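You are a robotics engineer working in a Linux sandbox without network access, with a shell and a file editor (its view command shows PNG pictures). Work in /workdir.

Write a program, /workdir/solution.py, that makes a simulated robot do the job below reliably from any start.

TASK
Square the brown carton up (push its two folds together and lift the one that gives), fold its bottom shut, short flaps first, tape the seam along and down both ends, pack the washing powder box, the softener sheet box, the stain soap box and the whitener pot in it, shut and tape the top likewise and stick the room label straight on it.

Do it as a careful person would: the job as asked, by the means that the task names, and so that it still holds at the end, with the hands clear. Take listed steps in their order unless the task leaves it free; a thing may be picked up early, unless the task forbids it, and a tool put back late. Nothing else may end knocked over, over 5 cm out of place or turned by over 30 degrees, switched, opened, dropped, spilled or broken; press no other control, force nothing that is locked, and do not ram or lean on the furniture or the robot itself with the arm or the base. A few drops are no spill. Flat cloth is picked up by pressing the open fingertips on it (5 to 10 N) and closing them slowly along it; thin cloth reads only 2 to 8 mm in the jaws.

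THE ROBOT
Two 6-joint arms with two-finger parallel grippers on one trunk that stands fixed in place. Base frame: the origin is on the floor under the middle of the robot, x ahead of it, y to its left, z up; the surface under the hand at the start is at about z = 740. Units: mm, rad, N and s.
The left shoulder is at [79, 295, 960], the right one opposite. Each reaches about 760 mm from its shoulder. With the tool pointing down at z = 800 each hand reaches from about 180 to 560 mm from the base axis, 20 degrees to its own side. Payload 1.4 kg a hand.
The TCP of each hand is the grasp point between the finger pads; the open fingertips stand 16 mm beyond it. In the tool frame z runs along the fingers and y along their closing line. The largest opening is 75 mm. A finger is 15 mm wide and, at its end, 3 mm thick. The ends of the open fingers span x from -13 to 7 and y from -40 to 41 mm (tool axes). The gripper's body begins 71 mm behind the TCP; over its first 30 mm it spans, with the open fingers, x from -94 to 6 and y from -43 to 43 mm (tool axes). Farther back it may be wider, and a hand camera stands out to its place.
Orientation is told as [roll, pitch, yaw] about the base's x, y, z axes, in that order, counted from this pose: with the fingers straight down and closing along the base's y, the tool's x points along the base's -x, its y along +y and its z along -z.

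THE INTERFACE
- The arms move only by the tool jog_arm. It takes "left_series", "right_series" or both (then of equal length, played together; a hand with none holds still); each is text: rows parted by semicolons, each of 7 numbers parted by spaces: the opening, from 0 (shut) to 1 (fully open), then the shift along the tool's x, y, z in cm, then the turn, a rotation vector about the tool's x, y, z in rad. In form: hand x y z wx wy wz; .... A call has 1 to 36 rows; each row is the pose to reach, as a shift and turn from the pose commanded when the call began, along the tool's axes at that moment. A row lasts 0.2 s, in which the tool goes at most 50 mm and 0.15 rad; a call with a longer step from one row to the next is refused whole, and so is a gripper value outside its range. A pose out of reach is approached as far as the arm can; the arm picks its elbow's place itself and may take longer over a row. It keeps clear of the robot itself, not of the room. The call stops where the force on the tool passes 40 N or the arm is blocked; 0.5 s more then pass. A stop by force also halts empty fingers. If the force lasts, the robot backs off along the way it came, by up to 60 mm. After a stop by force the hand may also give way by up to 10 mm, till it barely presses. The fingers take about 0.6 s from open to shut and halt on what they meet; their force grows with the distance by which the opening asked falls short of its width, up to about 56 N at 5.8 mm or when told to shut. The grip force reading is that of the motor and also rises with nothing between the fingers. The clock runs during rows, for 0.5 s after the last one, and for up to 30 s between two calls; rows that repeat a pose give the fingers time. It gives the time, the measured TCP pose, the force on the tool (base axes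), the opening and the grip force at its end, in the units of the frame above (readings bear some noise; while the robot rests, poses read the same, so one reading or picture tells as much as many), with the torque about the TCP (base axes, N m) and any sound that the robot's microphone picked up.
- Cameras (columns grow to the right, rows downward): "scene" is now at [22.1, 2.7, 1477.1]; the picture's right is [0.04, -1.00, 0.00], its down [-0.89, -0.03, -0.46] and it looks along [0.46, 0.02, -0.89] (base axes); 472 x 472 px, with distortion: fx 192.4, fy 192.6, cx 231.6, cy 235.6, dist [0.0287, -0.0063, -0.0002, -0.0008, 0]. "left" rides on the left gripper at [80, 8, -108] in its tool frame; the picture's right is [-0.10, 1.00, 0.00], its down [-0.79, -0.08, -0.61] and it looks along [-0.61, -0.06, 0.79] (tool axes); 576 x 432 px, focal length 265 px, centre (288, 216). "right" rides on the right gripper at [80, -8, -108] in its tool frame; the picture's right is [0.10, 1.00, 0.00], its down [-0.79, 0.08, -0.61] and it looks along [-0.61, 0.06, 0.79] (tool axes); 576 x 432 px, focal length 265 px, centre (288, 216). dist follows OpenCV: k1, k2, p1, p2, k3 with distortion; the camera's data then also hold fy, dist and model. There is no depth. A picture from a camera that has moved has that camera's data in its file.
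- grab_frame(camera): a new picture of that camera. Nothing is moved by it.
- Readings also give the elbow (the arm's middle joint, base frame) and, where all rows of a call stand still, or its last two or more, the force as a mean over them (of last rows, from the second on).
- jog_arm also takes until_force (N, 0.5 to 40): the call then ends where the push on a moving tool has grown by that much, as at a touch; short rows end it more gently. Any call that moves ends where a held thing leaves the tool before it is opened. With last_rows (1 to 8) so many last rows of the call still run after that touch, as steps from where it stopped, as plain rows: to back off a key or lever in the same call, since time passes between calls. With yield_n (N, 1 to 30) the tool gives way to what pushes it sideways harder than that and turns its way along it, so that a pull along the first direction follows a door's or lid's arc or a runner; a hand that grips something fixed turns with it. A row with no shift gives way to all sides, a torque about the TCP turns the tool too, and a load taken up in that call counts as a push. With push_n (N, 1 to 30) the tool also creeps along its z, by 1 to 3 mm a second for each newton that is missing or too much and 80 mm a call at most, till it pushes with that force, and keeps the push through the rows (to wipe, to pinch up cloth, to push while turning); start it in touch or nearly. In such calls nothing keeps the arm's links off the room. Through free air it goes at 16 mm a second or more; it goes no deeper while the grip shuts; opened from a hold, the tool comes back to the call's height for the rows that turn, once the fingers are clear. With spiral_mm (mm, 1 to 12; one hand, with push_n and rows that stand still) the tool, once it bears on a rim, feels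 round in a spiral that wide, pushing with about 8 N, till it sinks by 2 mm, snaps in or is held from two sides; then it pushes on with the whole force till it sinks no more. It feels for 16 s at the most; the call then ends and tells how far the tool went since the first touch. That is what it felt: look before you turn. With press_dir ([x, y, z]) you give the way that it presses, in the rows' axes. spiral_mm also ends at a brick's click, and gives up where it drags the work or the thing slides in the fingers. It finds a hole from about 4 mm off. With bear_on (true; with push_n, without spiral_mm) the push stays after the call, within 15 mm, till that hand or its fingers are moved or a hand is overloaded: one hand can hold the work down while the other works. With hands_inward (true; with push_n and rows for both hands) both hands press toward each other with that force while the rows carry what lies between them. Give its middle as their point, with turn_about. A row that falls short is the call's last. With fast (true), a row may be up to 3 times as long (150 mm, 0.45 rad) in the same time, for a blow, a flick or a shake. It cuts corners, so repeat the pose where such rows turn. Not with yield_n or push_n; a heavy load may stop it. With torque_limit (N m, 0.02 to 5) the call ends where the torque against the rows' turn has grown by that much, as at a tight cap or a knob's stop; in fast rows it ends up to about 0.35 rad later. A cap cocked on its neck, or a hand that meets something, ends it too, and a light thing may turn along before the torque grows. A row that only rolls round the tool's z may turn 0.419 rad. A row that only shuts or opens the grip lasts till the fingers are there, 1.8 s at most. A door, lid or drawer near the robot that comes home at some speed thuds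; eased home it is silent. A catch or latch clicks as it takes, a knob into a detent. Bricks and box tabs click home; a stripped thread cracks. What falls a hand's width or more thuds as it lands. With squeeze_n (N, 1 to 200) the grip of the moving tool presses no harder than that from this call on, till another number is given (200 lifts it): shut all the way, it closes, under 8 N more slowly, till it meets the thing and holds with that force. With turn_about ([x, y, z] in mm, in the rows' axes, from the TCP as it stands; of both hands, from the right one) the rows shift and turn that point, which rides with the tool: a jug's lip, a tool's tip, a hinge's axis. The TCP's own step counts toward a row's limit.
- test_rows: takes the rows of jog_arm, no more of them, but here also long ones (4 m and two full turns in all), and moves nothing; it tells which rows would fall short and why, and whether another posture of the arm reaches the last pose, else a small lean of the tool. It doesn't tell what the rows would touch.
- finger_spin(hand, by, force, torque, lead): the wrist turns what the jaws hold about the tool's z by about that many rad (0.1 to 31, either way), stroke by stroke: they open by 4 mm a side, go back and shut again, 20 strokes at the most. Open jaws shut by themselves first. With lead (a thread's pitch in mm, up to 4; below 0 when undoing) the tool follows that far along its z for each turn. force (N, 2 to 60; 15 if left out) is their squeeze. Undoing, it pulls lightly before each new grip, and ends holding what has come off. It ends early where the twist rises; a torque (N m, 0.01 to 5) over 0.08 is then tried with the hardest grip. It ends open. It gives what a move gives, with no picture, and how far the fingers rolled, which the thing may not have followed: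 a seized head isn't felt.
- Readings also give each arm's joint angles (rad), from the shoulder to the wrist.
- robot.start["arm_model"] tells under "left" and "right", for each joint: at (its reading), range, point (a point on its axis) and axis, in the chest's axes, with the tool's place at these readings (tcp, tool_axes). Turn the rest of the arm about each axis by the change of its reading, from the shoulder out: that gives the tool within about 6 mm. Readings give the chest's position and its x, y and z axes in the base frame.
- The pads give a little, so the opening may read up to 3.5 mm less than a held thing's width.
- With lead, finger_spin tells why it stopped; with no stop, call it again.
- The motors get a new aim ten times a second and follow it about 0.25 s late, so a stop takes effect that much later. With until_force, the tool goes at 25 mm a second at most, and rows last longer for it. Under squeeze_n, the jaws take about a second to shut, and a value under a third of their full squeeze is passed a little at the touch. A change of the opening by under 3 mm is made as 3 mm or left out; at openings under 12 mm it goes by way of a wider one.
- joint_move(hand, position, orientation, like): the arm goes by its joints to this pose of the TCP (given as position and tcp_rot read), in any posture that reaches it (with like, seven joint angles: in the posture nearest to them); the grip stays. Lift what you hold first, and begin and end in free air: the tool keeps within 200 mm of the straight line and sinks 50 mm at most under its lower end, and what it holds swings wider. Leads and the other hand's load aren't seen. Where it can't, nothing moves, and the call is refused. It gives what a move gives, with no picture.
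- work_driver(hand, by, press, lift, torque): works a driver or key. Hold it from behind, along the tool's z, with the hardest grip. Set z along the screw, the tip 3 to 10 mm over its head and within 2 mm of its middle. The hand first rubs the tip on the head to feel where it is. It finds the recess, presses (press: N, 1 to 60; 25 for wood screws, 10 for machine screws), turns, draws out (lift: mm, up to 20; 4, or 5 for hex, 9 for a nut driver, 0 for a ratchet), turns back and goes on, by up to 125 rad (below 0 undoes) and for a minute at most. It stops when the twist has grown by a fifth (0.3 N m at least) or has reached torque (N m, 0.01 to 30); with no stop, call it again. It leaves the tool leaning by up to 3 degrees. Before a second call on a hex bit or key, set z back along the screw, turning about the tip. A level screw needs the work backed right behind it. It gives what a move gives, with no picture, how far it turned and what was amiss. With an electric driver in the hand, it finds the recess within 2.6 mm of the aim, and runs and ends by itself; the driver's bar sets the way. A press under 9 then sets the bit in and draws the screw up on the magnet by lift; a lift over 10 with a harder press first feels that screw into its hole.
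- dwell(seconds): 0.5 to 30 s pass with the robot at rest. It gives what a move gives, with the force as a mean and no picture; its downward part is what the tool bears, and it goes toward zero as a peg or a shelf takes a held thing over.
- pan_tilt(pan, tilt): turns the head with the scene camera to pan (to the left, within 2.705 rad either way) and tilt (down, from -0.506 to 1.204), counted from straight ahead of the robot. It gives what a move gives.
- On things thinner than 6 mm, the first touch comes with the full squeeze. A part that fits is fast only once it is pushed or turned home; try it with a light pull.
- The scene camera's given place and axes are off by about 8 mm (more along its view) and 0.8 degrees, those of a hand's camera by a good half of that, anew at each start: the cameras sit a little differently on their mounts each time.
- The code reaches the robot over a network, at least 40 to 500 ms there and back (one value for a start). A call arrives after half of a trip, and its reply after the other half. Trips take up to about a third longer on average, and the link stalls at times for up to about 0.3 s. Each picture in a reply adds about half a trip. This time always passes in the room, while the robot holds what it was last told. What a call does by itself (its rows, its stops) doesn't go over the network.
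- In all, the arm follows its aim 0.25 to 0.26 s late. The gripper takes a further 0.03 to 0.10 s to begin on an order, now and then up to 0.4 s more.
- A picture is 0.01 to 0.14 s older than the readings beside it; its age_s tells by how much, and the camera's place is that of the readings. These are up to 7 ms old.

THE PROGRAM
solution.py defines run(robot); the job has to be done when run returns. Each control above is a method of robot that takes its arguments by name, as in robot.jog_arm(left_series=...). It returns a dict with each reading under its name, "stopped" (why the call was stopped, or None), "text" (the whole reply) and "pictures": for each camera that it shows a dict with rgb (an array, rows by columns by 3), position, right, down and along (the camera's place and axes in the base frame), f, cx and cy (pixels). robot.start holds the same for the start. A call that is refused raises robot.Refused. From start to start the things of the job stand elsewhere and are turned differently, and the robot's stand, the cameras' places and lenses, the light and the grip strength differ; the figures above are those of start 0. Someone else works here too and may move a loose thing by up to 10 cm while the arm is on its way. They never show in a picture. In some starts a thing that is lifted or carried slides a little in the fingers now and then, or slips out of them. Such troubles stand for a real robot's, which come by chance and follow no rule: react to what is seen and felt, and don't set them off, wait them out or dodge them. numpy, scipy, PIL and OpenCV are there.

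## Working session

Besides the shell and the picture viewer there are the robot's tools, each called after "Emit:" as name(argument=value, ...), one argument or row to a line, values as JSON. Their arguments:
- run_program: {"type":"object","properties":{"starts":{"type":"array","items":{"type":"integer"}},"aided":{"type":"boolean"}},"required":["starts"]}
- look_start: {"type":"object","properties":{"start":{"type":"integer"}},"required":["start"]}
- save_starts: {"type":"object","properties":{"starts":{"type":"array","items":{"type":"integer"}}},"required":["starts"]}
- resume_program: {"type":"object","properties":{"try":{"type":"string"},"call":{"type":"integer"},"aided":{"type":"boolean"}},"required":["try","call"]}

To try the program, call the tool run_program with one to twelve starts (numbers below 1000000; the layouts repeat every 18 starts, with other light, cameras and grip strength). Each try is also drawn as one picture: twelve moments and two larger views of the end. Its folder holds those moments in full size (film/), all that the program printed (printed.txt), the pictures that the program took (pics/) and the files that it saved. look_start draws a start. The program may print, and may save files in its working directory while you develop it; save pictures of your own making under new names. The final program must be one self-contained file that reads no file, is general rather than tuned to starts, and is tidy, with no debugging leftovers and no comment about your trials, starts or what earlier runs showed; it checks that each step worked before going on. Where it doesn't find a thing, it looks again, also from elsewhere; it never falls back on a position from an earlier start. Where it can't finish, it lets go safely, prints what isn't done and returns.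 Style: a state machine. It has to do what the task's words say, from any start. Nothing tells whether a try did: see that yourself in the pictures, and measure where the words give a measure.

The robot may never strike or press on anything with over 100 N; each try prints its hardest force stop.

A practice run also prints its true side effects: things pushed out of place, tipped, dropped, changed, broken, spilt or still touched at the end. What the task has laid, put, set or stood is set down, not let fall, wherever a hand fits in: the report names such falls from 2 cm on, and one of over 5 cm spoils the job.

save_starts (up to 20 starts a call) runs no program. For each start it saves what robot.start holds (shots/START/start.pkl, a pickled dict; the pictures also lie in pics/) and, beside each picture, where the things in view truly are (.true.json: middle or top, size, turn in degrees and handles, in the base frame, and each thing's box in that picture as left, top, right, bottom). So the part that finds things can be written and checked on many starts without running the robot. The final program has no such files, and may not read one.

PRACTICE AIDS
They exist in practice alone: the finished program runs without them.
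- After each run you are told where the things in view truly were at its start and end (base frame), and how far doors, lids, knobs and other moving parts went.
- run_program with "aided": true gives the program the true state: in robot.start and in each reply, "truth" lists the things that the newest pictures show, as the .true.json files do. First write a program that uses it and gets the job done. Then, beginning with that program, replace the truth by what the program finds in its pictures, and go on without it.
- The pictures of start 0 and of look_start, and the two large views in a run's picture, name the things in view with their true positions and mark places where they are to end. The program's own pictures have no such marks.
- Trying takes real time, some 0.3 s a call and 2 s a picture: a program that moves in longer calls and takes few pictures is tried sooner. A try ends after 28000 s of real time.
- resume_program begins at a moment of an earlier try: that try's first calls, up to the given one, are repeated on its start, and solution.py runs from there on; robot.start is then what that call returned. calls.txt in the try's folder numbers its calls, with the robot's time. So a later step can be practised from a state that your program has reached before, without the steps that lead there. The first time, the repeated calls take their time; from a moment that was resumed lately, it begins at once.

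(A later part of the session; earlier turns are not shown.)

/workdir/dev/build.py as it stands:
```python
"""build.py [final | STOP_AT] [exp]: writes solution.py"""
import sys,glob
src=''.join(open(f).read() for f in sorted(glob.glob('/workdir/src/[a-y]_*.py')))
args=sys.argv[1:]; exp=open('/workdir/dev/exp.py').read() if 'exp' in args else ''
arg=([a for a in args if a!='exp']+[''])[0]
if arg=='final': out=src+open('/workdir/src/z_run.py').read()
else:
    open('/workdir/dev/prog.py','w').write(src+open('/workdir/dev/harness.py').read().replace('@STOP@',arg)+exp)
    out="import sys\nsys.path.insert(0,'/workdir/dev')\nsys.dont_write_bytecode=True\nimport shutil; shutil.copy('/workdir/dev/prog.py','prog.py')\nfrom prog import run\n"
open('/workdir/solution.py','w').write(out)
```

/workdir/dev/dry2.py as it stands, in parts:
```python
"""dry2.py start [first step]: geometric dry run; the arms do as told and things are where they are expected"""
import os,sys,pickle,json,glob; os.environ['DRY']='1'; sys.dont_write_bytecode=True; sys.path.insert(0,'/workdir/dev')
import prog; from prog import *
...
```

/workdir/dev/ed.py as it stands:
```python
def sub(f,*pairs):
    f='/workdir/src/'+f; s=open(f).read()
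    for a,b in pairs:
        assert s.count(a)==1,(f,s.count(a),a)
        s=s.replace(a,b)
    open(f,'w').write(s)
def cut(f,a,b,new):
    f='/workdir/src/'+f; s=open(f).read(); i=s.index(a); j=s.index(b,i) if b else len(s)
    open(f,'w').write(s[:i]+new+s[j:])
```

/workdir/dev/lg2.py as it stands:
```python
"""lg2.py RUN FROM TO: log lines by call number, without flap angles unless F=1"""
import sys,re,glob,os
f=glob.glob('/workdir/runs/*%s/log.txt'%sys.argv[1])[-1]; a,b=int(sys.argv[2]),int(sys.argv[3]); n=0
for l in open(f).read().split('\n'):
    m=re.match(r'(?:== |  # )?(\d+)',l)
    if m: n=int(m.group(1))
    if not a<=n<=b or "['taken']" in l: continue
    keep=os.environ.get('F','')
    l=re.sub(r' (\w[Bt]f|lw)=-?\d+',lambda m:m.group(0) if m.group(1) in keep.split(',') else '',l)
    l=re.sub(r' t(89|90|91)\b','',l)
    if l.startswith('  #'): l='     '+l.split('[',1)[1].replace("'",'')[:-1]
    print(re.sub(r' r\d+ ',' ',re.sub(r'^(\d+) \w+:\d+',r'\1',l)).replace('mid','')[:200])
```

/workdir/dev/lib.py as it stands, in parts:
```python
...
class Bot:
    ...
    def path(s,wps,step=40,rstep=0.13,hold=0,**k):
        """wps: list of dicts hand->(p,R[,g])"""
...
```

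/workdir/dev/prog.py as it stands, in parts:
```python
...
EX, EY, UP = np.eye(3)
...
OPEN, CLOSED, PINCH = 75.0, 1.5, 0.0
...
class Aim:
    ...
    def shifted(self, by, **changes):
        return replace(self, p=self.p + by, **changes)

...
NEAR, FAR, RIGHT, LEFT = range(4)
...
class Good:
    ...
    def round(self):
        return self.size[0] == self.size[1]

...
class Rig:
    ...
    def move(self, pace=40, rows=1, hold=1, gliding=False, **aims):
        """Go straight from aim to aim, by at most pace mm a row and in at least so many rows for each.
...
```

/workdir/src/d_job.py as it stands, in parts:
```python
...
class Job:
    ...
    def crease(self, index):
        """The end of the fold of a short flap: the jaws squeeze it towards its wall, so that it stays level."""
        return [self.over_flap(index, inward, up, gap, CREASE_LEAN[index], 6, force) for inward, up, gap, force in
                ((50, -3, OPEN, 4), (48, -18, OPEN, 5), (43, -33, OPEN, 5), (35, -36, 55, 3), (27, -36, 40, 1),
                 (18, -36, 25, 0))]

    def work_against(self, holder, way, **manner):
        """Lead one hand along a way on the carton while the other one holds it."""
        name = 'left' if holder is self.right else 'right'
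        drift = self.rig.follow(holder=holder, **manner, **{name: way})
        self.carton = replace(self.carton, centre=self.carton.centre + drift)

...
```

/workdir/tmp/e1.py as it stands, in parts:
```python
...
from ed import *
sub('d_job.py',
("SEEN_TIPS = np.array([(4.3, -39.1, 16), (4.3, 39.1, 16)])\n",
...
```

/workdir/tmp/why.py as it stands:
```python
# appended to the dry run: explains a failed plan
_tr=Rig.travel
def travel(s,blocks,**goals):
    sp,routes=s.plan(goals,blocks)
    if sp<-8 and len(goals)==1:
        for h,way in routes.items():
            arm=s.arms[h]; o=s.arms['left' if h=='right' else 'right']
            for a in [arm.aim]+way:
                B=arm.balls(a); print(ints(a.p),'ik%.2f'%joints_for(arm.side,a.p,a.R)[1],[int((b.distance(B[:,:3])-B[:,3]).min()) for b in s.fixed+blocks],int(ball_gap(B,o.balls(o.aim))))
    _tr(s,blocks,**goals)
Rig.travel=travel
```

```bash
cd /workdir && echo --- 27; F=lBf python dev/lg2.py 122_start27 165 178; echo --- 24; F=lBf python dev/lg2.py 122_start24 163 186; grep -h "out of reach" runs/122_*/log.txt | cut -c1-220
```

```text
--- 27
165 l[281,10,863] e[-1,0,-1] w24 F6 r[514,-58,963] e[2,-2,-4] w1 F12 (381,-35,864) y-179 lBf=-2
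166 l[282,10,864] e[1,0,0] w24 F4 r[488,-57,963] e[-4,-1,-5] w1 F11 (379,-35,865) y-179 lBf=11
167 l[282,10,864] e[1,0,0] w24 F5 r[474,-61,958] e[-8,-4,-10] w1 F13 (379,-38,865) y180 lBf=21
168 l[283,11,864] e[2,1,0] w24 F6 r[472,-63,963] e[-14,-7,-9] w1 F9 (378,-39,867) y179 lBf=19
169 l[283,11,864] e[2,1,0] w24 F5 r[470,-63,960] e[-8,-8,-7] w1 F5 (379,-38,866) y179 lBf=21
170 l[283,11,863] e[2,1,-1] w24 F7 r[469,-60,954] e[2,-5,-2] w1 F7 (379,-37,865) y180 lBf=26
171 l[283,11,863] e[2,2,-1] w24 F7 r[466,-60,951] e[6,-3,-2] w1 F12 (379,-37,864) y180 lBf=29
172 l[282,12,864] e[1,2,0] w24 F3 r[466,-61,949] e[9,0,7] w18 F7 (378,-38,864) y179 lBf=38
173 l[282,12,863] e[1,2,-1] w24 F4 r[461,-61,944] e[10,2,8] w18 F13 (378,-38,864) y179 lBf=45
174 l[280,12,864] e[-1,2,0] w24 F8 r[470,-64,942] e[10,3,18] w44 F9 (375,-40,864) y178 lBf=52
175 l[280,12,863] e[-1,2,-1] w24 F6 r[468,-64,939] e[10,4,22] w44 F15 (375,-40,864) y178 lBf=56
176 l[279,13,863] e[-2,3,-1] w24 F5 r[497,-64,932] e[24,8,34] w74 F11 (376,-40,864) y178 lBf=64
177 l[279,13,863] e[-2,3,-1] w24 F5 r[495,-65,933] e[32,10,43] w74 F16 (376,-40,864) y178 lBf=64
178 l[279,12,863] e[-2,2,-1] w24 F8 r[495,-65,934] e[38,11,62] w74 F19 (376,-40,864) y178 lBf=65
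== 178 back_off clock 384
--- 24
163 l[291,6,865] e[-1,1,0] w24 F7 r[522,-64,961] e[2,-1,-6] w1 F12 (392,-46,864) y-179
164 l[292,7,866] e[0,2,0] w24 F5 r[497,-65,964] e[-3,-3,-5] w1 F13 (391,-47,867) y-180 lBf=13
165 l[292,8,866] e[0,3,0] w24 F6 r[483,-65,959] e[-6,-5,-10] w1 F12 (391,-47,867) y180 lBf=23
166 l[292,8,866] e[0,3,0] w24 F5 r[478,-68,956] e[0,-9,-10] w1 F12 (390,-48,866) y179 lBf=26
167 l[292,10,867] e[-1,4,1] w24 F4 r[472,-67,952] e[6,-9,-6] w1 F10 (388,-48,866) y178 lBf=32
168 l[291,11,866] e[-2,6,1] w24 F5 r[469,-68,949] e[9,-12,-7] w1 F14 (387,-48,865) y178 lBf=35
169 l[287,12,866] e[-6,6,0] w24 F2 r[471,-63,948] e[13,-8,1] w18 F7 (384,-45,865) y179 lBf=41
170 l[286,12,866] e[-6,7,0] w24 F3 r[466,-63,943] e[18,-7,1] w18 F13 (383,-45,864) y179 lBf=48
171 l[284,13,865] e[-8,8,-1] w24 F4 r[475,-65,944] e[20,-5,14] w45 F8 (381,-45,864) y178 lBf=53
172 l[284,13,865] e[-9,8,-1] w24 F4 r[472,-64,939] e[21,-4,18] w45 F14 (381,-45,864) y178 lBf=60
173 l[283,13,865] e[-9,8,0] w24 F7 r[483,-63,941] e[20,1,38] w74 F13 (380,-45,864) y178 lBf=63
174 l[283,13,865] e[-10,8,-1] w24 F6 r[476,-70,891] e[13,-3,2] w74 F5 (382,-46,864) y177 lBf=118
175 l[283,13,865] e[-10,8,-1] w24 F6 r[477,-70,887] e[8,-4,-2] w74 F11 (382,-46,864) y177 lBf=120
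176 l[283,13,865] e[-10,8,-1] w24 F5 r[474,-70,893] e[1,-4,-5] w74 F11 (382,-46,864) y177 lBf=113
177 l[283,9,865] e[-9,4,-1] w24 F4 r[488,-70,886] e[3,-4,-3] w75 F12 (388,-46,864) y180 lBf=121
178 l[285,8,865] e[-8,2,-1] w24 F5 r[488,-69,884] e[3,-1,0] w54 F9 (392,-45,864) y-179 lBf=123
179 l[288,7,866] e[-5,2,0] w24 F3 r[492,-68,885] e[6,4,4] w40 F11 (392,-45,864) y-179 lBf=130
180 l[288,7,866] e[-4,2,0] w24 F5 r[493,-68,886] e[5,8,8] w40 F11 (393,-45,864) y-179 lBf=130
181 l[290,6,867] e[-2,1,1] w24 F4 r[498,-69,886] e[8,11,14] w25 F9 (392,-46,864) y-179 lBf=145
182 l[291,5,867] e[-2,0,1] w24 F5 r[499,-70,886] e[9,14,18] w25 F11 (392,-47,864) y-179 lBf=146
183 dwell  (393,-47,865) y-179 lBf=147
184 l[300,2,867] e[2,-1,4] w75 F7 r[493,-76,891] e[-4,0,4] w75 F13 (392,-47,864) y-179 lBf=118
185 l[332,-18,1008] e[0,1,-2] w1 F4 r[458,-55,1004] e[-2,-1,-7] w2 F9 (392,-47,864) y-179 lBf=97
186 joint_move  
  # 30 ["right hand out of reach, approached as far as the arm can: row 13 (row 13: the arm would meet the robot's body; short by 4.0 mm and 0.035 ra"]
  # 33 ["right hand out of reach, approached as far as the arm can: row 2 (row 2: the arm would meet the robot's body; short by 4.0 mm and 0.035 rad)"]
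  # 189 ['left hand out of reach, approached as far as the arm can: row 6 (row 6: the arm would meet the other arm; short by 13.0 mm and 0.0 rad)']
  # 31 ["right hand out of reach, approached as far as the arm can: row 18 (row 18: the arm would meet the robot's body; short by 5.0 mm and 0.105 ra"]
  # 66 ["right hand out of reach, approached as far as the arm can: row 20 (row 20: the arm would meet the robot's body; short by 3.0 mm and 0.07 rad"]
  # 69 ["right hand out of reach, approached as far as the arm can: row 1 (row 1: the arm would meet the robot's body; short by 6.0 mm and 0.07 rad)"]
  # 30 ["right hand out of reach, approached as far as the arm can: row 14 (row 14: the arm would meet the robot's body; short by 3.0 mm and 0.052 ra"]
  # 24 ["right hand out of reach, approached as far as the arm can: row 11 (row 11: the arm would meet the robot's body; short by 7.0 mm and 0.105 ra"]
  # 592 ['right hand out of reach, approached as far as the arm can: row 7 (row 7: the arm would meet the other arm; short by 4.0 mm and 0.0 rad)', 'heard: snap']
  # 80 ["right hand out of reach, approached as far as the arm can: row 12 (row 12: the arm would meet the robot's body; short by 4.0 mm and 0.105 ra"]
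```

```bash
cd /workdir && grep -n -A4 "^FAR_FOLD" runs/121_start25/prog.py; awk '/def fold_far_flap/{f=1} /def leave_short/{f=0} f' runs/121_start25/prog.py; for s in 25 23; do echo "--- $s"; n=$(grep -m1 -n "let_go_of" <(awk '/^== .*fold_short_flaps/{f=1} f' runs/121_start$s/log.txt) | sed 's/^[0-9]*://' | cut -d' ' -f1); F=lBf python dev/lg2.py 121_start$s $((n+1)) $((n+22)) | sed 's/l\[[^r]*F[0-9]* //' ; done
```

```text
965:FAR_FOLD = ((-30, 92, 14, 48, 0), (-28, 60, 14, 35, 0), (-12, 60, 14, 35, 0), (6, 59, 14, 33, 3), (22, 57, 14, 30, 4),
966-            (35, 51, 14, 26, 4.5), (46, 42, 14, 21, 4.5), (54, 29, 18, 15, 4.5), (56, 14, 45, 10, 4.5))
967-LONG_FOLD = ((-35, 62, 0), (-12, 60, 0), (0, 60, 2), (12, 59, 4), (24, 54, 5), (36, 44, 5), (45, 31, 5), (51, 16, 5),
968-             (53, 4, 5))
969-LID = HEIGHT / 2 + 4
    def fold_far_flap(self):
        """Let go of the far flap, and fold and crease it while the left hand holds the carton."""
        rig, carton = self.rig, self.carton
        ahead = carton.R[:, 0]
        drift = (self.right.now().at(10 * UP) - carton.flap_point(FAR, -2, 47)) @ ahead
        self.carton = replace(carton, centre=carton.centre + ahead * drift)
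        way = [self.over_flap(FAR, inward, up, gap, 15, tilt, force) for inward, up, gap, tilt, force in FAR_FOLD]
        self.let_go_of_flap()
        rig.move(right=way[:2])
        self.carton = replace(carton, centre=carton.centre + ahead * (drift - 4))
        way += self.crease(FAR)
        holding, folding = self.resisting(self.left, way), len(FAR_FOLD)
        rig.follow(right=way[2:folding], left=holding[2:folding], patience=2)
        rig.follow(right=way[folding:], left=holding[folding:], repeats=1)
        rig.wait(3)

--- 25
115 r[504,-71,988] e[7,-2,-4] w30 F2 (392,-39,868) y-179 t92
116 r[528,-66,977] e[-3,2,4] w14 F13 (393,-39,868) y-179 t92
117 r[521,-69,968] e[6,-2,-5] w14 F13 (391,-38,868) y-180 t93
118 r[519,-68,969] e[8,-2,-7] w14 F12 (390,-37,869) y-180 t93
119 r[490,-70,972] e[-1,-4,-5] w13 F12 (389,-41,869) y177 lBf=15
120 r[480,-72,968] e[1,-6,-7] w13 F12 (390,-43,868) y176 lBf=23
121 r[471,-75,962] e[5,-9,-8] w13 F13 (387,-45,867) y175 lBf=30
122 r[459,-77,953] e[5,-12,-9] w13 F13 (382,-46,865) y173 lBf=39
123 r[456,-77,951] e[10,-12,1] w18 F7 (381,-47,865) y172 lBf=43
124 r[454,-76,946] e[11,-12,1] w18 F12 (381,-47,864) y173 lBf=50
125 r[459,-77,944] e[6,-10,13] w45 F9 (379,-49,864) y172 lBf=57
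126 r[460,-77,937] e[6,-10,13] w45 F10 (383,-52,864) y172 lBf=66
127 r[477,-79,906] e[5,-8,0] w75 F8 (389,-53,864) y174 lBf=101
128 r[479,-80,899] e[5,-8,1] w75 F6 (389,-53,864) y174 lBf=108
129 r[487,-81,886] e[7,-9,2] w75 F6 (389,-53,864) y174 lBf=123
130 r[488,-77,880] e[11,-5,1] w55 F9 (396,-51,864) y177 lBf=126
131 r[490,-74,881] e[14,0,2] w41 F12 (393,-48,864) y178 lBf=135
132 r[493,-73,883] e[19,5,7] w26 F12 (390,-48,864) y177 lBf=151
133 r[492,-76,883] e[23,7,10] w26 F12 (389,-49,864) y176 lBf=152
134 dwell  (389,-49,864) y176 lBf=152
135 r[480,-80,891] e[-5,1,4] w74 F12 (390,-48,864) y177 lBf=114
136 r[448,-59,1006] e[0,0,-5] w2 F8 (389,-48,864) y177 lBf=89
--- 23
107 r[524,-73,988] e[6,-1,-5] w30 F3 (421,-32,868) y-178 t92
108 r[552,-57,976] e[-2,2,4] w14 F14 (421,-31,868) y-177 t93
109 r[547,-61,970] e[9,-1,-3] w14 F14 (422,-30,869) y-178 t94 lBf=4
110 r[544,-61,970] e[12,-2,-4] w14 F15 (421,-31,869) y-178 t94 lBf=6
111 r[514,-65,972] e[3,-6,-3] w13 F14 (421,-36,874) y179 t92 lBf=23
112 r[503,-66,966] e[5,-8,-7] w13 F11 (419,-38,873) y178 lBf=33
113 r[494,-68,961] e[8,-11,-8] w13 F15 (411,-42,870) y177 lBf=36
114 r[484,-69,952] e[11,-12,-10] w13 F12 (404,-39,865) y175 lBf=40
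115 r[483,-71,952] e[13,-15,-12] w13 F13 (406,-41,865) y174 lBf=42
116 r[484,-68,959] e[16,-16,-6] w13 F8 (409,-42,870) y174 t88 lBf=43
117 r[482,-67,955] e[22,-13,4] w18 F8 (407,-42,869) y174 t88 lBf=46
118 r[480,-69,944] e[26,-14,1] w18 F15 (408,-43,865) y175 lBf=54
119 r[489,-67,949] e[28,-9,18] w44 F10 (410,-45,867) y176 lBf=59
120 r[487,-67,943] e[29,-7,23] w44 F14 (412,-45,867) y176 lBf=65
121 r[485,-68,934] e[28,-4,21] w44 F11 (415,-46,867) y175 lBf=75
122 r[487,-72,900] e[14,-4,3] w75 F7 (423,-52,866) y177 lBf=70
123 r[500,-70,899] e[17,-1,7] w75 F5 (426,-52,869) y178 lBf=52
124 r[507,-74,880] e[17,-2,1] w75 F4 (424,-45,867) y178 lBf=50
125 r[511,-72,883] e[22,0,5] w55 F13 (421,-42,866) y178 lBf=50
126 r[511,-71,884] e[23,2,9] w41 F14 (415,-40,864) y176 lBf=50
127 r[516,-71,888] e[30,4,17] w35 F13 (419,-35,866) y177 t92 lBf=50
128 r[517,-75,890] e[35,2,25] w34 F13 (419,-36,867) y175 t92 lBf=50
```

```bash
cd /workdir && cat > tmp/jl.py <<'E'
import pickle,sys,numpy as np
np.set_printoptions(precision=0,suppress=True,linewidth=200)
r,a,b=sys.argv[1],int(sys.argv[2]),int(sys.argv[3]); h=sys.argv[4] if len(sys.argv)>4 else 'right'
D=pickle.load(open(f'/workdir/runs/{r}/data.pkl','rb')); prev=None
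for n,c,hh,sent,q,way,fr,load,w,F,ns in D:
    if hh==h:
        if a<=n<=b: print(n,'q',np.round(q*100),'dq',(q-prev)*1000,'way',way,'lag',(sent-q)*1000,'f',np.round(load[:3],1).tolist())
        prev=q; f=fr
print('friction',f*1000)
E
python tmp/jl.py 122_start18 168 183; python tmp/jl.py 122_start26 155 166
```

```text
168 q [  24.   66.  102.  116.   67. -104.] dq [-131.  -33. -128.  274.  -33. -171.] way [-1. -1. -1.  1. -1. -1.] lag [ -9.  -3. -43.  68. -31. -48.] f [0.0, 0.0, 0.0]
169 q [  39.   63.  105.  102.  113. -105.] dq [ 151.  -30.   30. -138.  452.   -9.] way [ 1.  1. -1.  1.  1.  1.] lag [  4.  42. -40.  29.  13.  13.] f [0.0, 0.0, 0.0]
170 q [  40.   56.  120.   95.  114. -104.] dq [ 16. -69. 155. -73.  15.   9.] way [ 1. -1.  1. -1.  1.  1.] lag [  6. -24.  12.  -9.   6.  22.] f [0.0, 0.0, 0.0]
172 q [  44.   50.  128.   96.  118. -101.] dq [ 33. -63.  77.   8.  37.  31.] way [ 1. -1.  1.  1. -1.  1.] lag [ 14. -27.  28.  62. -42.  27.] f [-3.0, 0.0, -0.2]
173 q [ 47.  47. 132.  99. 124. -99.] dq [ 35. -27.  35.  30.  59.  19.] way [ 1. -1.  1.  1.  1.  1.] lag [ 16. -22.  29.  83. -14.  36.] f [-4.2, 0.0, -1.5]
174 q [ 47.  48. 128. 103. 125. -98.] dq [  0.   6. -35.  40.  11.   7.] way [ 1.  1. -1.  1.  1.  1.] lag [ 15.  23. -13.  66. -25.  28.] f [-4.2, 0.0, -1.5]
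175 q [ 50.  47. 128. 103. 132. -96.] dq [32. -2.  4.  4. 75. 20.] way [1. 1. 1. 1. 1. 1.] lag [ 22.  31.  33.  83. -21.  36.] f [-4.1, 0.0, -2.8]
176 q [ 55.  47. 132. 100. 143. -94.] dq [ 43.  -4.  33. -28. 103.  26.] way [ 1.  1.  1. -1.  1.  1.] lag [ 23.  39.  34.  71. -27.  40.] f [-3.4, 0.0, -3.7]
177 q [ 55.  46. 136.  97. 144. -93.] dq [  7. -13.  38. -30.  10.   7.] way [ 1. -1.  1. -1.  1.  1.] lag [ 28.  -2.  45.  74. -33.  44.] f [-3.4, 0.0, -3.7]
178 q [ 59.  48. 133. 100. 154. -90.] dq [ 40.  24. -30.  28. 107.  26.] way [ 1.  1. -1.  1.  1.  1.] lag [ 25.  46.  13.  96. -33.  45.] f [-2.3, 0.0, -4.4]
179 q [ 61.  47. 137.  97. 156. -90.] dq [ 14. -14.  42. -28.  17.   9.] way [ 1. -1.  1. -1.  1.  1.] lag [ 21.  14.  49.  61. -47.  45.] f [-2.3, 0.0, -4.4]
180 q [ 63.  53. 128. 103. 163. -88.] dq [ 20.  61. -90.  61.  70.  19.] way [ 1.  1. -1.  1.  1.  1.] lag [ 12.  67.  25.  50. -33.  33.] f [-1.2, 0.0, -4.8]
181 q [ 63.  50. 134.  98. 164. -87.] dq [  5. -24.  59. -49.   5.   3.] way [ 1. -1.  1. -1.  1.  1.] lag [  9.  51.  45.  30. -38.  32.] f [-1.2, 0.0, -4.8]
182 q [ 61.  61. 121.  99. 170. -91.] dq [ -18.  110. -131.    9.   61.  -33.] way [-1.  1. -1.  1.  1. -1.] lag [ -4.  81.  19.  66. -38.  12.] f [0.2, -0.0, -4.0]
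friction [ 7. 16. 18. 18. 16. 21.]
155 q [  22.   71.   94.  123.   68. -116.] dq [-140.  -10. -144.  272.  -39. -160.] way [-1. -1. -1.  1. -1. -1.] lag [  2. -25. -21.  54. -30. -33.] f [0.0, 0.0, 0.0]
156 q [  37.   67.   99.  108.  113. -116.] dq [ 151.  -37.   56. -153.  445.    0.] way [ 1.  1. -1.  1.  1.  1.] lag [  4.  21. -12.  15.  23.  15.] f [0.0, 0.0, 0.0]
157 q [  38.   60.  116.  100.  114. -115.] dq [  8. -75. 166. -77.  14.   7.] way [ 1. -1.  1. -1.  1.  1.] lag [ 15. -36.  29. -19.  18.  26.] f [0.0, 0.0, 0.0]
158 q [  38.   58.  117.   99.  115. -114.] dq [  9. -16.  16. -10.   7.   8.] way [ 1. -1.  1.  1.  1.  1.] lag [ 14. -35.  19.  25.  14.  26.] f [0.0, 0.0, 0.0]
159 q [  42.   50.  127.  100.  119. -112.] dq [ 31. -83.  96.  10.  40.  23.] way [ 1. -1.  1.  1.  1.  1.] lag [ 23. -24.  27.  57.  -4.  38.] f [-3.0, 0.0, -0.2]
160 q [  44.   48.  130.  102.  126. -109.] dq [ 30. -20.  35.  21.  70.  24.] way [ 1. -1.  1.  1.  1.  1.] lag [ 29. -17.  27.  80. -22.  41.] f [-4.2, 0.0, -1.5]
161 q [  45.   48.  127.  105.  127. -108.] dq [  9.   4. -32.  26.   7.   9.] way [ 1.  1. -1.  1.  1.  1.] lag [ 24.  25.  -8.  72. -27.  36.] f [-4.2, 0.0, -1.5]
162 q [  48.   48.  128.  105.  135. -107.] dq [31. -2.  9.  0. 82. 18.] way [1. 1. 1. 1. 1. 1.] lag [ 29.  28.  42.  86. -32.  42.] f [-4.1, 0.0, -2.8]
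163 q [  52.   47.  133.  100.  145. -104.] dq [ 40.  -5.  52. -49. 105.  24.] way [ 1.  1.  1. -1.  1.  1.] lag [ 33.  31.  37.  92. -40.  50.] f [-3.4, 0.0, -3.7]
164 q [  54.   46.  138.   98.  148. -102.] dq [ 16. -17.  44. -19.  23.  17.] way [ 1. -1.  1. -1.  1.  1.] lag [ 32.  -8.  44.  86. -57.  47.] f [-3.4, 0.0, -3.7]
165 q [  58.   48.  134.  101.  158. -100.] dq [ 38.  24. -33.  28. 103.  23.] way [ 1.  1. -1.  1.  1.  1.] lag [ 32.  42.   5. 118. -54.  51.] f [-2.3, 0.0, -4.4]
166 q [ 60.  48. 136. 100. 160. -99.] dq [ 16.  -2.  21. -12.  20.  12.] way [ 1. -1.  1. -1.  1.  1.] lag [ 29.   1.  54.  73. -70.  51.] f [-2.3, 0.0, -4.4]
friction [ 8. 13. 15. 16. 22. 19.]
```

```bash
cd /workdir && python - <<'E'
import sys; sys.path.insert(0,'/workdir/dev')
from ed import *
cut('d_job.py','FAR_FOLD = (','LONG_FOLD = (','''FAR_FOLD = ((-30, 98, 20, 50, 0), (-32, 64, CLOSED, 36, 0), (-12, 62, CLOSED, 35, 0), (8, 61, CLOSED, 33, 3),
            (25, 57, CLOSED, 30, 4), (38, 50, CLOSED, 26, 4.5), (48, 40, CLOSED, 21, 4.5), (55, 27, CLOSED, 15, 4.5),
            (57, 13, CLOSED, 10, 4.5), (55, 1, 25, 8, 4.5))
''')
sub('d_job.py',('''        rig.move(right=way[:2])
        self.work_against(self.left, way[2:] + self.crease(FAR), patience=1, repeats=1)
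''','''        rig.move(right=[self.right.aim.shifted(18 * UP)] + way[:2])
        self.work_against(self.left, way[2:], pressing=True)
        self.work_against(self.left, self.crease(FAR), patience=1, repeats=1)
'''))
E
python dev/build.py take_gun && for sp in 400,-35 400,-5 400,-65; do SPOT=$sp FROM=fold_short_flaps python dev/dry2.py 3 2>&1 | grep -v "arms [345]" | grep -v "^get_ready" | tail -20; echo; done;  STOP_AT=take_label FROM=shut_top python dev/dry2.py 3 2>&1 | grep -v "arms [345]" | grep -v "^get_ready" | tail; for s in 18 19 20 21 23 27 33; do echo -n "$s: "; tr ' ' '\n' < runs/122_start$s/marks.txt | grep -E "fold_short"; done
```

```text
    plan take_uppe:1348 ['right'] spare -2
    fold_long:1508 arms 26

    fold_long:1508 arms 26

    fold_long:1508 arms 26

    plan take_uppe:1348 ['right'] spare -2
    hover:1695 r room 5 g-B
    hover:1695 r room 8 g-B
18: fold_short_flaps@151
19: fold_short_flaps@154
20: fold_short_flaps@149
21: fold_short_flaps@171
23: fold_short_flaps@143
27: fold_short_flaps@145
33: fold_short_flaps@145
```

Emit:
resume_program(
  try="122_start18",
  call=151,
  aided=true,
)

```text
start 18: the program ran to its end; ended at 390 s after 39 calls; force stops 0; side effects: none; picture: runs/123_start18/film.png
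truly, at the start (base frame, mm): brown carton middle [308.0, -19.0, 742.0], turned -90.0 degrees; washing powder box middle [401.0, 391.0, 760.0], turned 145.0 degrees; brown carton inside top [266.0, -19.0, 818.0], turned -90.0 degrees; softener sheet box middle [352.0, 321.0, 757.0], turned 145.0 degrees; stain soap box middle [335.0, 222.0, 757.0], turned 145.0 degrees; whitener pot middle [264.0, 271.0, 764.0], turned 145.0 degrees; room label middle [550.0, -365.0, 815.0], turned -108.0 degrees; brown carton front bottom flap middle [222.0, -18.0, 742.0], turned to 0.0 degrees (shut 90.0, open 0.0); brown carton left bottom flap middle [226.0, 17.0, 748.0], turned to 0.0 degrees (shut 90.0, open 0.0); brown carton left wall middle [308.0, 16.0, 748.0], turned to 2.0 degrees (shut 90.0, open 0.0); brown carton back bottom flap middle [221.0, -168.0, 751.0], turned to 0.0 degrees (shut 90.0, open 0.0); brown carton back wall middle [307.0, -169.0, 751.0], turned to 178.0 degrees (shut 90.0, open 0.0); goods tray middle [350.0, 319.0, 746.0], turned 145.0 degrees; brown carton left top flap middle [391.0, 16.0, 748.0], turned to 0.0 degrees (shut 90.0, open 0.0); brown carton front top flap middle [395.0, -19.0, 742.0], turned to 0.0 degrees (shut 90.0, open 0.0); brown carton back top flap middle [394.0, -169.0, 751.0], turned to 0.0 degrees (shut 90.0, open 0.0)
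truly, at the end (base frame, mm): brown carton middle [389.0, 92.0, 864.0], turned 142.0 degrees; washing powder box middle [401.0, 391.0, 760.0], turned 145.0 degrees; brown carton inside top [342.0, 32.0, 906.0], turned 142.0 degrees; softener sheet box middle [352.0, 321.0, 757.0], turned 145.0 degrees; stain soap box middle [335.0, 222.0, 757.0], turned 145.0 degrees; whitener pot middle [264.0, 271.0, 764.0], turned 145.0 degrees; room label middle [550.0, -365.0, 815.0], turned -108.0 degrees; red tape gun middle [317.0, -428.0, 769.0], turned 60.0 degrees; goods tray middle [350.0, 319.0, 746.0], turned 145.0 degrees; brown carton right wall middle [251.0, 104.0, 864.0], turned to 87.4 degrees (shut 90.0, open 0.0); brown carton right bottom flap middle [280.0, 79.0, 905.0], turned to 95.2 degrees (shut 90.0, open 0.0); brown carton front bottom flap middle [390.0, 93.0, 950.0], turned to -1.3 degrees (shut 90.0, open 0.0); brown carton right top flap middle [252.0, 104.0, 782.0], turned to 1.1 degrees (shut 90.0, open 0.0); label feeder middle [575.0, -373.0, 777.0], turned -108.0 degrees
truly, parts that move: brown carton front bottom flap turns from 90 (shut) to 0 (open) degrees: 0 at the start, -14 to 0.1 on the way, -1.3 at the end; brown carton left bottom flap turns from 90 (shut) to 0 (open) degrees: 0 at the start, -18.4 to 113.7 on the way, 60.3 at the end; brown carton left wall turns from 90 (shut) to 0 (open) degrees: 2 at the start, 2 to 135 on the way, 87.4 at the end; brown carton back bottom flap turns from 90 (shut) to 0 (open) degrees: 0 at the start, -2.8 to 0 on the way, -1.4 at the end; brown carton back wall turns from 90 (shut) to 0 (open) degrees: 178 at the start, 45 to 178 on the way, 92.6 at the end; brown carton left top flap turns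 from 90 (shut) to 0 (open) degrees: 0 at the start, 0 to 0 on the way, 0 at the end; brown carton front top flap turns from 90 (shut) to 0 (open) degrees: 0 at the start, -0.4 to 2.4 on the way, 0.8 at the end; brown carton back top flap turns from 90 (shut) to 0 (open) degrees: 0 at the start, 0 to 0.5 on the way, 0.5 at the end
resume 122_start18/ck_151_fold_short_flaps.sig 0.002
fold_short_flaps: something is in the way of a hand
back_off@180 give_up@186 end@190 clock 390 real 80 F(389,92,864) R(251,104,864) y142 t90 lw=87 rBf=95 TODO 6
```

Emit:
resume_program(
  try="122_start21",
  call=171,
  aided=true,
)

```text
start 21: the program ran to its end; ended at 491 s after 59 calls; force stops 0; side effects: none; picture: runs/124_start21/film.png
truly, at the start (base frame, mm): brown carton middle [377.0, -31.0, 742.0], turned -86.0 degrees; washing powder box middle [410.0, 239.0, 760.0], turned 102.0 degrees; brown carton inside top [335.0, -33.0, 818.0], turned -86.0 degrees; softener sheet box middle [327.0, 221.0, 757.0], turned 102.0 degrees; stain soap box middle [247.0, 159.0, 757.0], turned 102.0 degrees; whitener pot middle [229.0, 243.0, 764.0], turned 102.0 degrees; room label middle [620.0, -360.0, 815.0], turned -88.0 degrees; goods tray middle [324.0, 220.0, 746.0], turned 102.0 degrees; brown carton front bottom flap middle [291.0, -36.0, 742.0], turned to 0.0 degrees (shut 90.0, open 0.0); brown carton left bottom flap middle [293.0, -1.0, 748.0], turned to 0.0 degrees (shut 90.0, open 0.0); brown carton left wall middle [375.0, 4.0, 748.0], turned to 2.0 degrees (shut 90.0, open 0.0); brown carton back bottom flap middle [300.0, -186.0, 751.0], turned to 0.0 degrees (shut 90.0, open 0.0); brown carton back wall middle [386.0, -180.0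, 751.0], turned to 178.0 degrees (shut 90.0, open 0.0); brown carton front top flap middle [463.0, -25.0, 742.0], turned to 0.0 degrees (shut 90.0, open 0.0); brown carton left top flap middle [457.0, 9.0, 748.0], turned to 0.0 degrees (shut 90.0, open 0.0); brown carton back top flap middle [473.0, -175.0, 751.0], turned to 0.0 degrees (shut 90.0, open 0.0)
truly, at the end (base frame, mm): brown carton middle [395.0, 36.0, 864.0], turned -177.0 degrees; washing powder box middle [405.0, 248.0, 760.0], turned 98.0 degrees; brown carton inside top [399.0, -40.0, 906.0], turned -177.0 degrees; softener sheet box middle [321.0, 236.0, 757.0], turned 98.0 degrees; stain soap box middle [237.0, 180.0, 757.0], turned 98.0 degrees; whitener pot middle [225.0, 265.0, 764.0], turned 98.0 degrees; room label middle [620.0, -360.0, 815.0], turned -88.0 degrees; red tape gun middle [395.0, -429.0, 769.0], turned 65.0 degrees; goods tray middle [318.0, 237.0, 746.0], turned 98.0 degrees; brown carton back wall middle [401.0, -117.0, 864.0], turned to 90.7 degrees (shut 90.0, open 0.0); brown carton back bottom flap middle [400.0, -88.0, 936.0], turned to 51.1 degrees (shut 90.0, open 0.0); brown carton front bottom flap middle [397.0, 7.0, 936.0], turned to 51.1 degrees (shut 90.0, open 0.0); brown carton back top flap middle [401.0, -117.0, 778.0], turned to 0.1 degrees (shut 90.0, open 0.0); brown carton front top flap middle [395.0, 36.0, 778.0], turned to 0.3 degrees (shut 90.0, open 0.0); brown carton right bottom flap middle [325.0, -44.0, 905.0], turned to 94.8 degrees (shut 90.0, open 0.0); brown carton right wall middle [286.0, -46.0, 864.0], turned to 89.3 degrees (shut 90.0, open 0.0)
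truly, parts that move: brown carton front bottom flap turns from 90 (shut) to 0 (open) degrees: 0 at the start, -12.4 to 90.3 on the way, 51.1 at the end; brown carton left bottom flap turns from 90 (shut) to 0 (open) degrees: 0 at the start, -19.3 to 151.4 on the way, 87.6 at the end; brown carton left wall turns from 90 (shut) to 0 (open) degrees: 2 at the start, 2 to 135 on the way, 89.3 at the end; brown carton back bottom flap turns from 90 (shut) to 0 (open) degrees: 0 at the start, -1.5 to 90.3 on the way, 51.1 at the end; brown carton back wall turns from 90 (shut) to 0 (open) degrees: 178 at the start, 45 to 178 on the way, 90.7 at the end; brown carton front top flap turns from 90 (shut) to 0 (open) degrees: 0 at the start, -0.5 to 1.7 on the way, 0.3 at the end; brown carton left top flap turns from 90 (shut) to 0 (open) degrees: 0 at the start, 0 to 0.2 on the way, 0.2 at the end; brown carton back top flap turns from 90 (shut) to 0 (open) degrees: 0 at the start, -0.1 to 0.1 on the way, 0.1 at the end
resume 122_start21/ck_171_fold_short_flaps.sig 0.01
fold_short_flaps@171 fold_long_flaps@216 end@230 clock 490 real 149 mid(398,-40,864) y-177 t90 bBf=51 fBf=51 lw=89 rBf=94 TODO 5
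```

Emit:
resume_program(
  try="122_start20",
  call=149,
  aided=true,
)

```text
start 20: the program ran to its end; ended at 404 s after 57 calls; force stops 0; side effects: none; picture: runs/125_start20/film.png
truly, at the start (base frame, mm): brown carton middle [336.0, -58.0, 742.0], turned -65.0 degrees; washing powder box middle [423.0, 281.0, 760.0], turned 121.0 degrees; brown carton inside top [298.0, -75.0, 818.0], turned -65.0 degrees; softener sheet box middle [350.0, 237.0, 757.0], turned 121.0 degrees; stain soap box middle [294.0, 154.0, 757.0], turned 121.0 degrees; whitener pot middle [250.0, 227.0, 764.0], turned 121.0 degrees; room label middle [631.0, -426.0, 815.0], turned -95.0 degrees; goods tray middle [347.0, 236.0, 746.0], turned 121.0 degrees; brown carton left bottom flap middle [247.0, -60.0, 748.0], turned to 0.0 degrees (shut 90.0, open 0.0); brown carton front bottom flap middle [258.0, -94.0, 742.0], turned to 0.0 degrees (shut 90.0, open 0.0); brown carton left wall middle [321.0, -26.0, 748.0], turned to 2.0 degrees (shut 90.0, open 0.0); brown carton left top flap middle [396.0, 9.0, 748.0], turned to 0.0 degrees (shut 90.0, open 0.0); brown carton back bottom flap middle [321.0, -230.0, 751.0], turned to 0.0 degrees (shut 90.0, open 0.0); brown carton front top flap middle [414.0, -22.0, 742.0], turned to 0.0 degrees (shut 90.0, open 0.0); brown carton back wall middle [399.0, -194.0, 751.0], turned to 178.0 degrees (shut 90.0, open 0.0); brown carton back top flap middle [477.0, -158.0, 751.0], turned to 0.0 degrees (shut 90.0, open 0.0)
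truly, at the end (base frame, mm): brown carton middle [373.0, 42.0, 864.0], turned -176.0 degrees; washing powder box middle [424.0, 286.0, 760.0], turned 119.0 degrees; brown carton inside top [378.0, -35.0, 906.0], turned -176.0 degrees; softener sheet box middle [350.0, 245.0, 757.0], turned 119.0 degrees; stain soap box middle [291.0, 163.0, 757.0], turned 119.0 degrees; whitener pot middle [250.0, 237.0, 764.0], turned 119.0 degrees; room label middle [631.0, -426.0, 815.0], turned -95.0 degrees; goods tray middle [347.0, 244.0, 746.0], turned 119.0 degrees; red tape gun middle [385.0, -472.0, 769.0], turned 49.0 degrees; brown carton back wall middle [379.0, -112.0, 864.0], turned to 91.5 degrees (shut 90.0, open 0.0); brown carton back bottom flap middle [377.0, -82.0, 936.0], turned to 51.6 degrees (shut 90.0, open 0.0); brown carton front bottom flap middle [375.0, 12.0, 936.0], turned to 51.5 degrees (shut 90.0, open 0.0); brown carton back top flap middle [379.0, -112.0, 778.0], turned to 0.3 degrees (shut 90.0, open 0.0); brown carton front top flap middle [373.0, 42.0, 778.0], turned to 0.1 degrees (shut 90.0, open 0.0); brown carton right bottom flap middle [302.0, -41.0, 905.0], turned to 94.6 degrees (shut 90.0, open 0.0); brown carton left bottom flap middle [449.0, -29.0, 907.0], turned to 91.7 degrees (shut 90.0, open 0.0)
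truly, parts that move: brown carton left bottom flap turns from 90 (shut) to 0 (open) degrees: 0 at the start, -18.7 to 154.7 on the way, 91.7 at the end; brown carton front bottom flap turns from 90 (shut) to 0 (open) degrees: 0 at the start, -14.9 to 90.4 on the way, 51.5 at the end; brown carton left wall turns from 90 (shut) to 0 (open) degrees: 2 at the start, 2 to 135 on the way, 88.5 at the end; brown carton left top flap turns from 90 (shut) to 0 (open) degrees: 0 at the start, 0 to 0 on the way, 0 at the end; brown carton back bottom flap turns from 90 (shut) to 0 (open) degrees: 0 at the start, -1.6 to 90.5 on the way, 51.6 at the end; brown carton front top flap turns from 90 (shut) to 0 (open) degrees: 0 at the start, -0.2 to 2.7 on the way, 0.1 at the end; brown carton back wall turns from 90 (shut) to 0 (open) degrees: 178 at the start, 45 to 178 on the way, 91.5 at the end; brown carton back top flap turns from 90 (shut) to 0 (open) degrees: 0 at the start, 0 to 0.3 on the way, 0.3 at the end
resume 122_start20/ck_149_fold_short_flaps.sig 0.002
fold_short_flaps@149 fold_long_flaps@192 end@206 clock 403 real 152 mid(376,-35,864) y-176 t90 bBf=51 fBf=51 lBf=91 lw=88 rBf=94 TODO 5
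```

```bash
cd /workdir && echo --- 18; F=lBf python dev/lg2.py 123_start18 168 180; echo --- 21; F=lBf python dev/lg2.py 124_start21 189 208 | sed 's/l\[[^r]*F[0-9]* //'; echo --- 20; F=lBf python dev/lg2.py 125_start20 165 186 | sed 's/l\[[^r]*F[0-9]* //'
```

```text
--- 18
168 r[507,-72,994] e[5,0,-2] w30 F3 (379,-32,864) y-178 lBf=-2
169 r[526,-61,964] e[-8,0,-11] w1 F7 (379,-32,864) y-178 lBf=-2
170 l[287,12,862] e[0,1,-1] w25 F7 r[515,-61,969] e[1,0,-4] w1 F12 (378,-32,864) y-178
171 l[287,11,862] e[0,0,-1] w25 F4 r[489,-63,967] e[-3,-1,-7] w1 F12 (376,-33,865) y-179 lBf=13
172 l[287,12,862] e[0,1,-1] w26 F5 r[473,-67,965] e[-2,-3,-9] w1 F14 (375,-35,865) y179 lBf=24
173 l[287,12,862] e[0,1,-2] w26 F6 r[462,-69,958] e[0,-5,-9] w1 F13 (374,-37,865) y179 lBf=34
174 l[287,13,862] e[0,1,-2] w26 F4 r[456,-69,954] e[5,-6,-4] w1 F9 (374,-38,865) y178 lBf=41
175 l[288,14,862] e[1,2,-2] w26 F1 r[452,-69,947] e[8,-4,1] w1 F5 (373,-38,864) y178 lBf=48
176 l[287,14,862] e[1,2,-2] w25 F8 r[456,-67,943] e[14,1,12] w1 F9 (373,-38,864) y178 lBf=49
177 l[286,14,861] e[-1,3,-3] w25 F6 r[469,-68,941] e[18,3,18] w25 F8 (372,-38,864) y177 lBf=53
178 l[285,14,860] e[0,0,0] w25 F7 r[493,-70,946] e[20,5,20] w75 F7 (371,-39,864) y177 lBf=56
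179 l[285,14,861] e[0,0,0] w25 F8 r[492,-71,942] e[25,5,33] w75 F16 (371,-40,864) y177 lBf=59
180 l[283,14,861] e[-3,0,0] w25 F9 r[509,-72,931] e[44,6,52] w74 F21 (371,-39,864) y177 lBf=68
== 180 back_off clock 366
--- 21
189 r[514,-74,993] e[9,-3,-5] w30 F3 (394,-36,865) y-179 lBf=-3
190 r[531,-67,970] e[-4,1,-6] w1 F6 (394,-36,865) y-179 lBf=-3
191 r[515,-69,969] e[0,-1,-4] w1 F11 (391,-35,864) y180
192 r[489,-68,967] e[-4,-2,-7] w1 F13 (389,-35,865) y179 lBf=11
193 r[473,-72,964] e[-4,-5,-9] w1 F13 (387,-38,864) y178 lBf=22
194 r[464,-72,959] e[1,-6,-9] w1 F14 (387,-39,864) y177 lBf=31
195 r[454,-71,950] e[1,-5,-8] w1 F11 (387,-39,864) y177 lBf=43
     stopped in row 1 (left hand): the held thing left the tool; the commanded pose is now the measured one
197 r[452,-72,947] e[6,-2,2] w1 F7 (386,-39,864) y177 lBf=45
198 r[451,-71,942] e[7,4,11] w1 F8 (386,-40,864) y177 lBf=51
199 r[466,-74,935] e[11,5,12] w25 F9 (384,-41,864) y176 lBf=57
200 r[488,-77,940] e[10,6,15] w75 F10 (381,-42,864) y176 lBf=60
201 r[485,-79,935] e[12,6,24] w75 F16 (381,-43,864) y175 lBf=67
202 r[485,-83,892] e[12,3,7] w75 F6 (381,-43,864) y175 lBf=127
203 r[479,-85,892] e[8,-2,1] w75 F5 (381,-43,864) y175 lBf=122
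204 r[483,-84,885] e[5,-4,3] w75 F11 (381,-43,864) y175 lBf=131
205 r[483,-79,884] e[4,-2,6] w55 F9 (387,-39,864) y178 lBf=129
206 r[484,-77,885] e[2,-1,10] w40 F5 (388,-38,864) y179 lBf=132
207 r[487,-75,885] e[1,2,15] w26 F11 (386,-37,864) y179 lBf=145
     stopped in row 2 (right hand): the held thing left the tool; the commanded pose is now the measured one
--- 20
165 r[501,-12,962] e[-1,-1,0] w30 F4 (376,-37,864) y-177 lBf=-3
166 r[513,-78,995] e[10,-5,-10] w30 F5 (376,-36,864) y-177 lBf=-3
167 r[529,-64,971] e[-4,-1,-5] w1 F3 (375,-36,864) y-177 lBf=-3
168 r[515,-64,969] e[2,0,-4] w1 F10 (373,-36,864) y-177
169 r[488,-67,970] e[-3,-4,-4] w1 F10 (372,-38,866) y-178 lBf=14
170 r[472,-70,963] e[-1,-7,-8] w1 F14 (371,-39,866) y-179 lBf=24
171 r[463,-70,958] e[3,-9,-8] w1 F14 (371,-39,866) y-179 lBf=34
172 r[455,-70,952] e[6,-8,-6] w1 F9 (371,-40,866) y-179 lBf=45
173 r[454,-69,949] e[13,-6,3] w1 F7 (371,-40,865) y-179 lBf=47
174 r[454,-69,945] e[16,-2,12] w1 F8 (370,-40,864) y-180 lBf=49
175 r[467,-68,940] e[20,2,16] w24 F8 (369,-40,864) y180 lBf=55
176 r[488,-70,945] e[19,4,19] w75 F7 (367,-41,864) y179 lBf=58
177 r[482,-74,930] e[17,3,21] w75 F11 (367,-43,864) y178 lBf=77
178 r[480,-78,892] e[14,0,6] w75 F6 (366,-43,864) y178 lBf=121
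179 r[477,-78,892] e[10,-3,0] w75 F9 (366,-43,864) y178 lBf=119
180 r[483,-78,885] e[8,-5,1] w75 F12 (367,-43,864) y178 lBf=128
181 r[482,-75,885] e[6,-5,5] w55 F10 (372,-39,864) y-179 lBf=125
182 r[483,-73,886] e[4,-2,10] w40 F9 (370,-38,864) y-179 lBf=131
183 r[488,-70,887] e[5,2,17] w26 F7 (369,-36,864) y-178 lBf=145
     stopped in row 2 (right hand): the held thing left the tool; the commanded pose is now the measured one
185 r[490,-70,882] e[7,5,17] w25 F7 (369,-36,864) y-178 lBf=154
186 dwell  (369,-37,864) y-178 lBf=154
```

```bash
cd /workdir && F=lBf,lw,fBf,bBf,rBf,ltf,rtf,ftf,btf python dev/lg2.py 124_start21 172 208 | sed 's/[lr]\[[^(]*F[0-9]* //' | tr '\n' ';' | sed 's/stopped in[^;]*;//g' | cut -c1-2500; echo; python tmp/jl.py 124_start21 193 204; python tmp/jl.py 124_start21 175 182 left
```

```text
172 (391,-36,866) y-179 t88 lw=88;173 (390,-36,866) y-179 t88 lw=87;174 (393,-39,866) y-177 t88 lw=85 rBf=9;175 (400,-37,866) y-177 t88 lw=85 rBf=16;176 (399,-37,866) y-178 t88 lw=85 rBf=38;177 (400,-37,866) y-178 t88 lw=85 rBf=53;178 (401,-37,866) y-178 t88 lw=87 rBf=72;179 (401,-37,867) y-179 t88 lw=88 rBf=93;180 (401,-37,867) y-179 t88 lw=88 rBf=111;181 (401,-37,867) y-179 t88 lw=88 rBf=127;182 (398,-38,867) y-179 t88 lw=87 rBf=123;183 (397,-38,867) y-179 t88 lw=87 rBf=137;      the commanded pose is now the measured one;185 (395,-36,870) y-179 t88 lw=87 rBf=154;186 (395,-36,870) y-179 t88 lw=87 rBf=154;187 (394,-36,869) y-179 t88 lw=88 rBf=154;188 (394,-36,865) y-179 lBf=-3 lw=88 rBf=154;189 (394,-36,865) y-179 lBf=-3 lw=88 rBf=154;190 (394,-36,865) y-179 lBf=-3 lw=87 rBf=154;191 (391,-35,864) y180 lw=87 rBf=154;192 (389,-35,865) y179 lBf=11 lw=83 rBf=155;193 (387,-38,864) y178 lBf=22 lw=83 rBf=155;194 (387,-39,864) y177 lBf=31 lw=83 rBf=155;195 (387,-39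,864) y177 lBf=43 lw=83 rBf=155;      the commanded pose is now the measured one;197 (386,-39,864) y177 fBf=-2 lBf=45 lw=83 rBf=155;198 (386,-40,864) y177 fBf=-3 lBf=51 lw=84 rBf=155;199 (384,-41,864) y176 fBf=-4 lBf=57 lw=84 rBf=155;200 (381,-42,864) y176 fBf=-4 lBf=60 lw=85 rBf=156;201 (381,-43,864) y175 fBf=-4 lBf=67 lw=85 rBf=156;202 (381,-43,864) y175 lBf=127 lw=87 rBf=155;203 (381,-43,864) y175 lBf=122 lw=87 rBf=155;204 (381,-43,864) y175 lBf=131 lw=87 rBf=155;205 (387,-39,864) y178 lBf=129 lw=91 rBf=154;206 (388,-38,864) y179 lBf=132 lw=91 rBf=154;207 (386,-37,864) y179 lBf=145 lw=88 rBf=153;      the commanded pose is now the measured one;

193 q [  45.   43.  134.   93.  122. -104.] dq [ 35. -43.  61.   1.  73.  30.] way [ 1. -1.  1.  1.  1.  1.] lag [ 21. -21.  34.  75. -13.  34.] f [-3.7, 0.0, -1.6]
194 q [  49.   41.  137.   93.  131. -102.] dq [ 44. -16.  31.   0.  92.  24.] way [ 1. -1.  1.  1.  1.  1.] lag [ 22. -21.  46.  87. -24.  43.] f [-3.6, 0.0, -2.7]
195 q [ 55.  41. 140.  93. 141. -99.] dq [51. -5. 33. -3. 98. 33.] way [1. 1. 1. 1. 1. 1.] lag [ 16.  16.  35.  92. -25.  42.] f [-2.9, 0.0, -3.5]
197 q [ 58.  41. 141.  92. 151. -96.] dq [ 40.   5.   7.  -4. 100.  32.] way [1. 1. 1. 1. 1. 1.] lag [ 17.  39.  32.  99. -19.  41.] f [-2.0, 0.0, -4.0]
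198 q [ 62.  43. 141.  92. 159. -93.] dq [33. 17.  0. -3. 77. 29.] way [ 1.  1.  1. -1.  1.  1.] lag [  8.  60.  30.  61. -12.  31.] f [-1.0, 0.0, -4.4]
199 q [ 60.  49. 135.  93. 162. -95.] dq [-18.  60. -56.   9.  33. -19.] way [-1.  1. -1. -1.  1. -1.] lag [ -7.  52.  10.  39. -12.  -5.] f [-0.1, 0.0, -4.5]
200 q [ 58.  59. 117. 103. 164. -96.] dq [ -21.  103. -181.  102.   22.  -17.] way [-1.  1. -1.  1.  1. -1.] lag [-13.  57.   2.  54. -13. -13.] f [0.2, -0.0, -4.0]
201 q [ 58.  56. 124.  98. 164. -97.] dq [  0. -32.  71. -54.  -1.  -4.] way [-1. -1.  1. -1.  1. -1.] lag [-10.  42.  48.  12. -12.  -6.] f [0.2, -0.0, -4.0]
202 q [ 57.  60. 135.  86. 164. -97.] dq [  -7.   37.  109. -115.    0.   -7.] way [-1.  1.  1. -1.  1. -1.] lag [-10.  44.  26.  -0.  -1.  -7.] f [1.8, -0.0, -4.7]
203 q [ 58.  60. 135.  90. 164. -96.] dq [ 9. -2. -7. 33.  0. 19.] way [ 1. -1. -1.  1.  1.  1.] lag [  4.  13. -16.  19.   1.  20.] f [1.8, -0.0, -4.7]
204 q [ 57.  63. 133.  89. 164. -96.] dq [ -9.  32. -20.  -3.   1.  -8.] way [-1.  1. -1. -1.  1. -1.] lag [-10.  44. -30. -47.  12. -20.] f [3.0, -0.0, -4.0]
friction [ 6. 15. 18. 17. 19. 19.]
175 q [124.  17. 182.  80. 203. -46.] dq [-56.   1. -12.  -5. -49. -51.] way [-1.  1. -1. -1. -1. -1.] lag [-31.  26. -26. -26.   9. -40.] f [2.8, -0.0, -1.0]
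176 q [117.  21. 180.  79. 197. -52.] dq [-68.  37. -26. -16. -59. -63.] way [-1.  1. -1. -1. -1. -1.] lag [-32.  23. -19. -28.   8. -34.] f [3.3, -0.0, -2.3]
177 q [113.  23. 179.  77. 192. -56.] dq [-40.  28.  -9. -16. -44. -37.] way [-1.  1. -1. -1. -1. -1.] lag [-30.  28. -13. -19.  -7. -24.] f [2.8, -0.0, -3.6]
178 q [109.  26. 179.  74. 187. -59.] dq [-39.  31.   5. -27. -49. -29.] way [-1.  1.  1. -1. -1. -1.] lag [-21.  31.  23.  -3. -17. -14.] f [1.5, -0.0, -4.3]
179 q [108.  29. 183.  69. 185. -60.] dq [-14.  23.  39. -55. -22. -14.] way [-1.  1.  1. -1. -1. -1.] lag [-16.  32.  18.  15. -29.  -5.] f [-0.2, 0.0, -4.0]
180 q [109.  32. 185.  66. 184. -58.] dq [  9.  28.  21. -29.  -9.  21.] way [ 1.  1.  1. -1. -1.  1.] lag [  1.  34.  27.  13. -43.  23.] f [-1.8, 0.0, -4.7]
181 q [110.  34. 188.  63. 184. -57.] dq [  9.  23.  24. -32.  -3.  12.] way [ 1.  1.  1. -1. -1.  1.] lag [  4.  31.  31.   5. -45.  22.] f [-3.0, 0.0, -4.0]
182 q [108.  35. 185.  62. 187. -59.] dq [-18.   8. -24.  -8.  26. -17.] way [-1.  1. -1. -1.  1. -1.] lag [ -5.  24.  -8.   4.  -7. -14.] f [-2.2, 0.0, -2.1]
friction [ 6. 21. 19. 21. 19. 19.]
```

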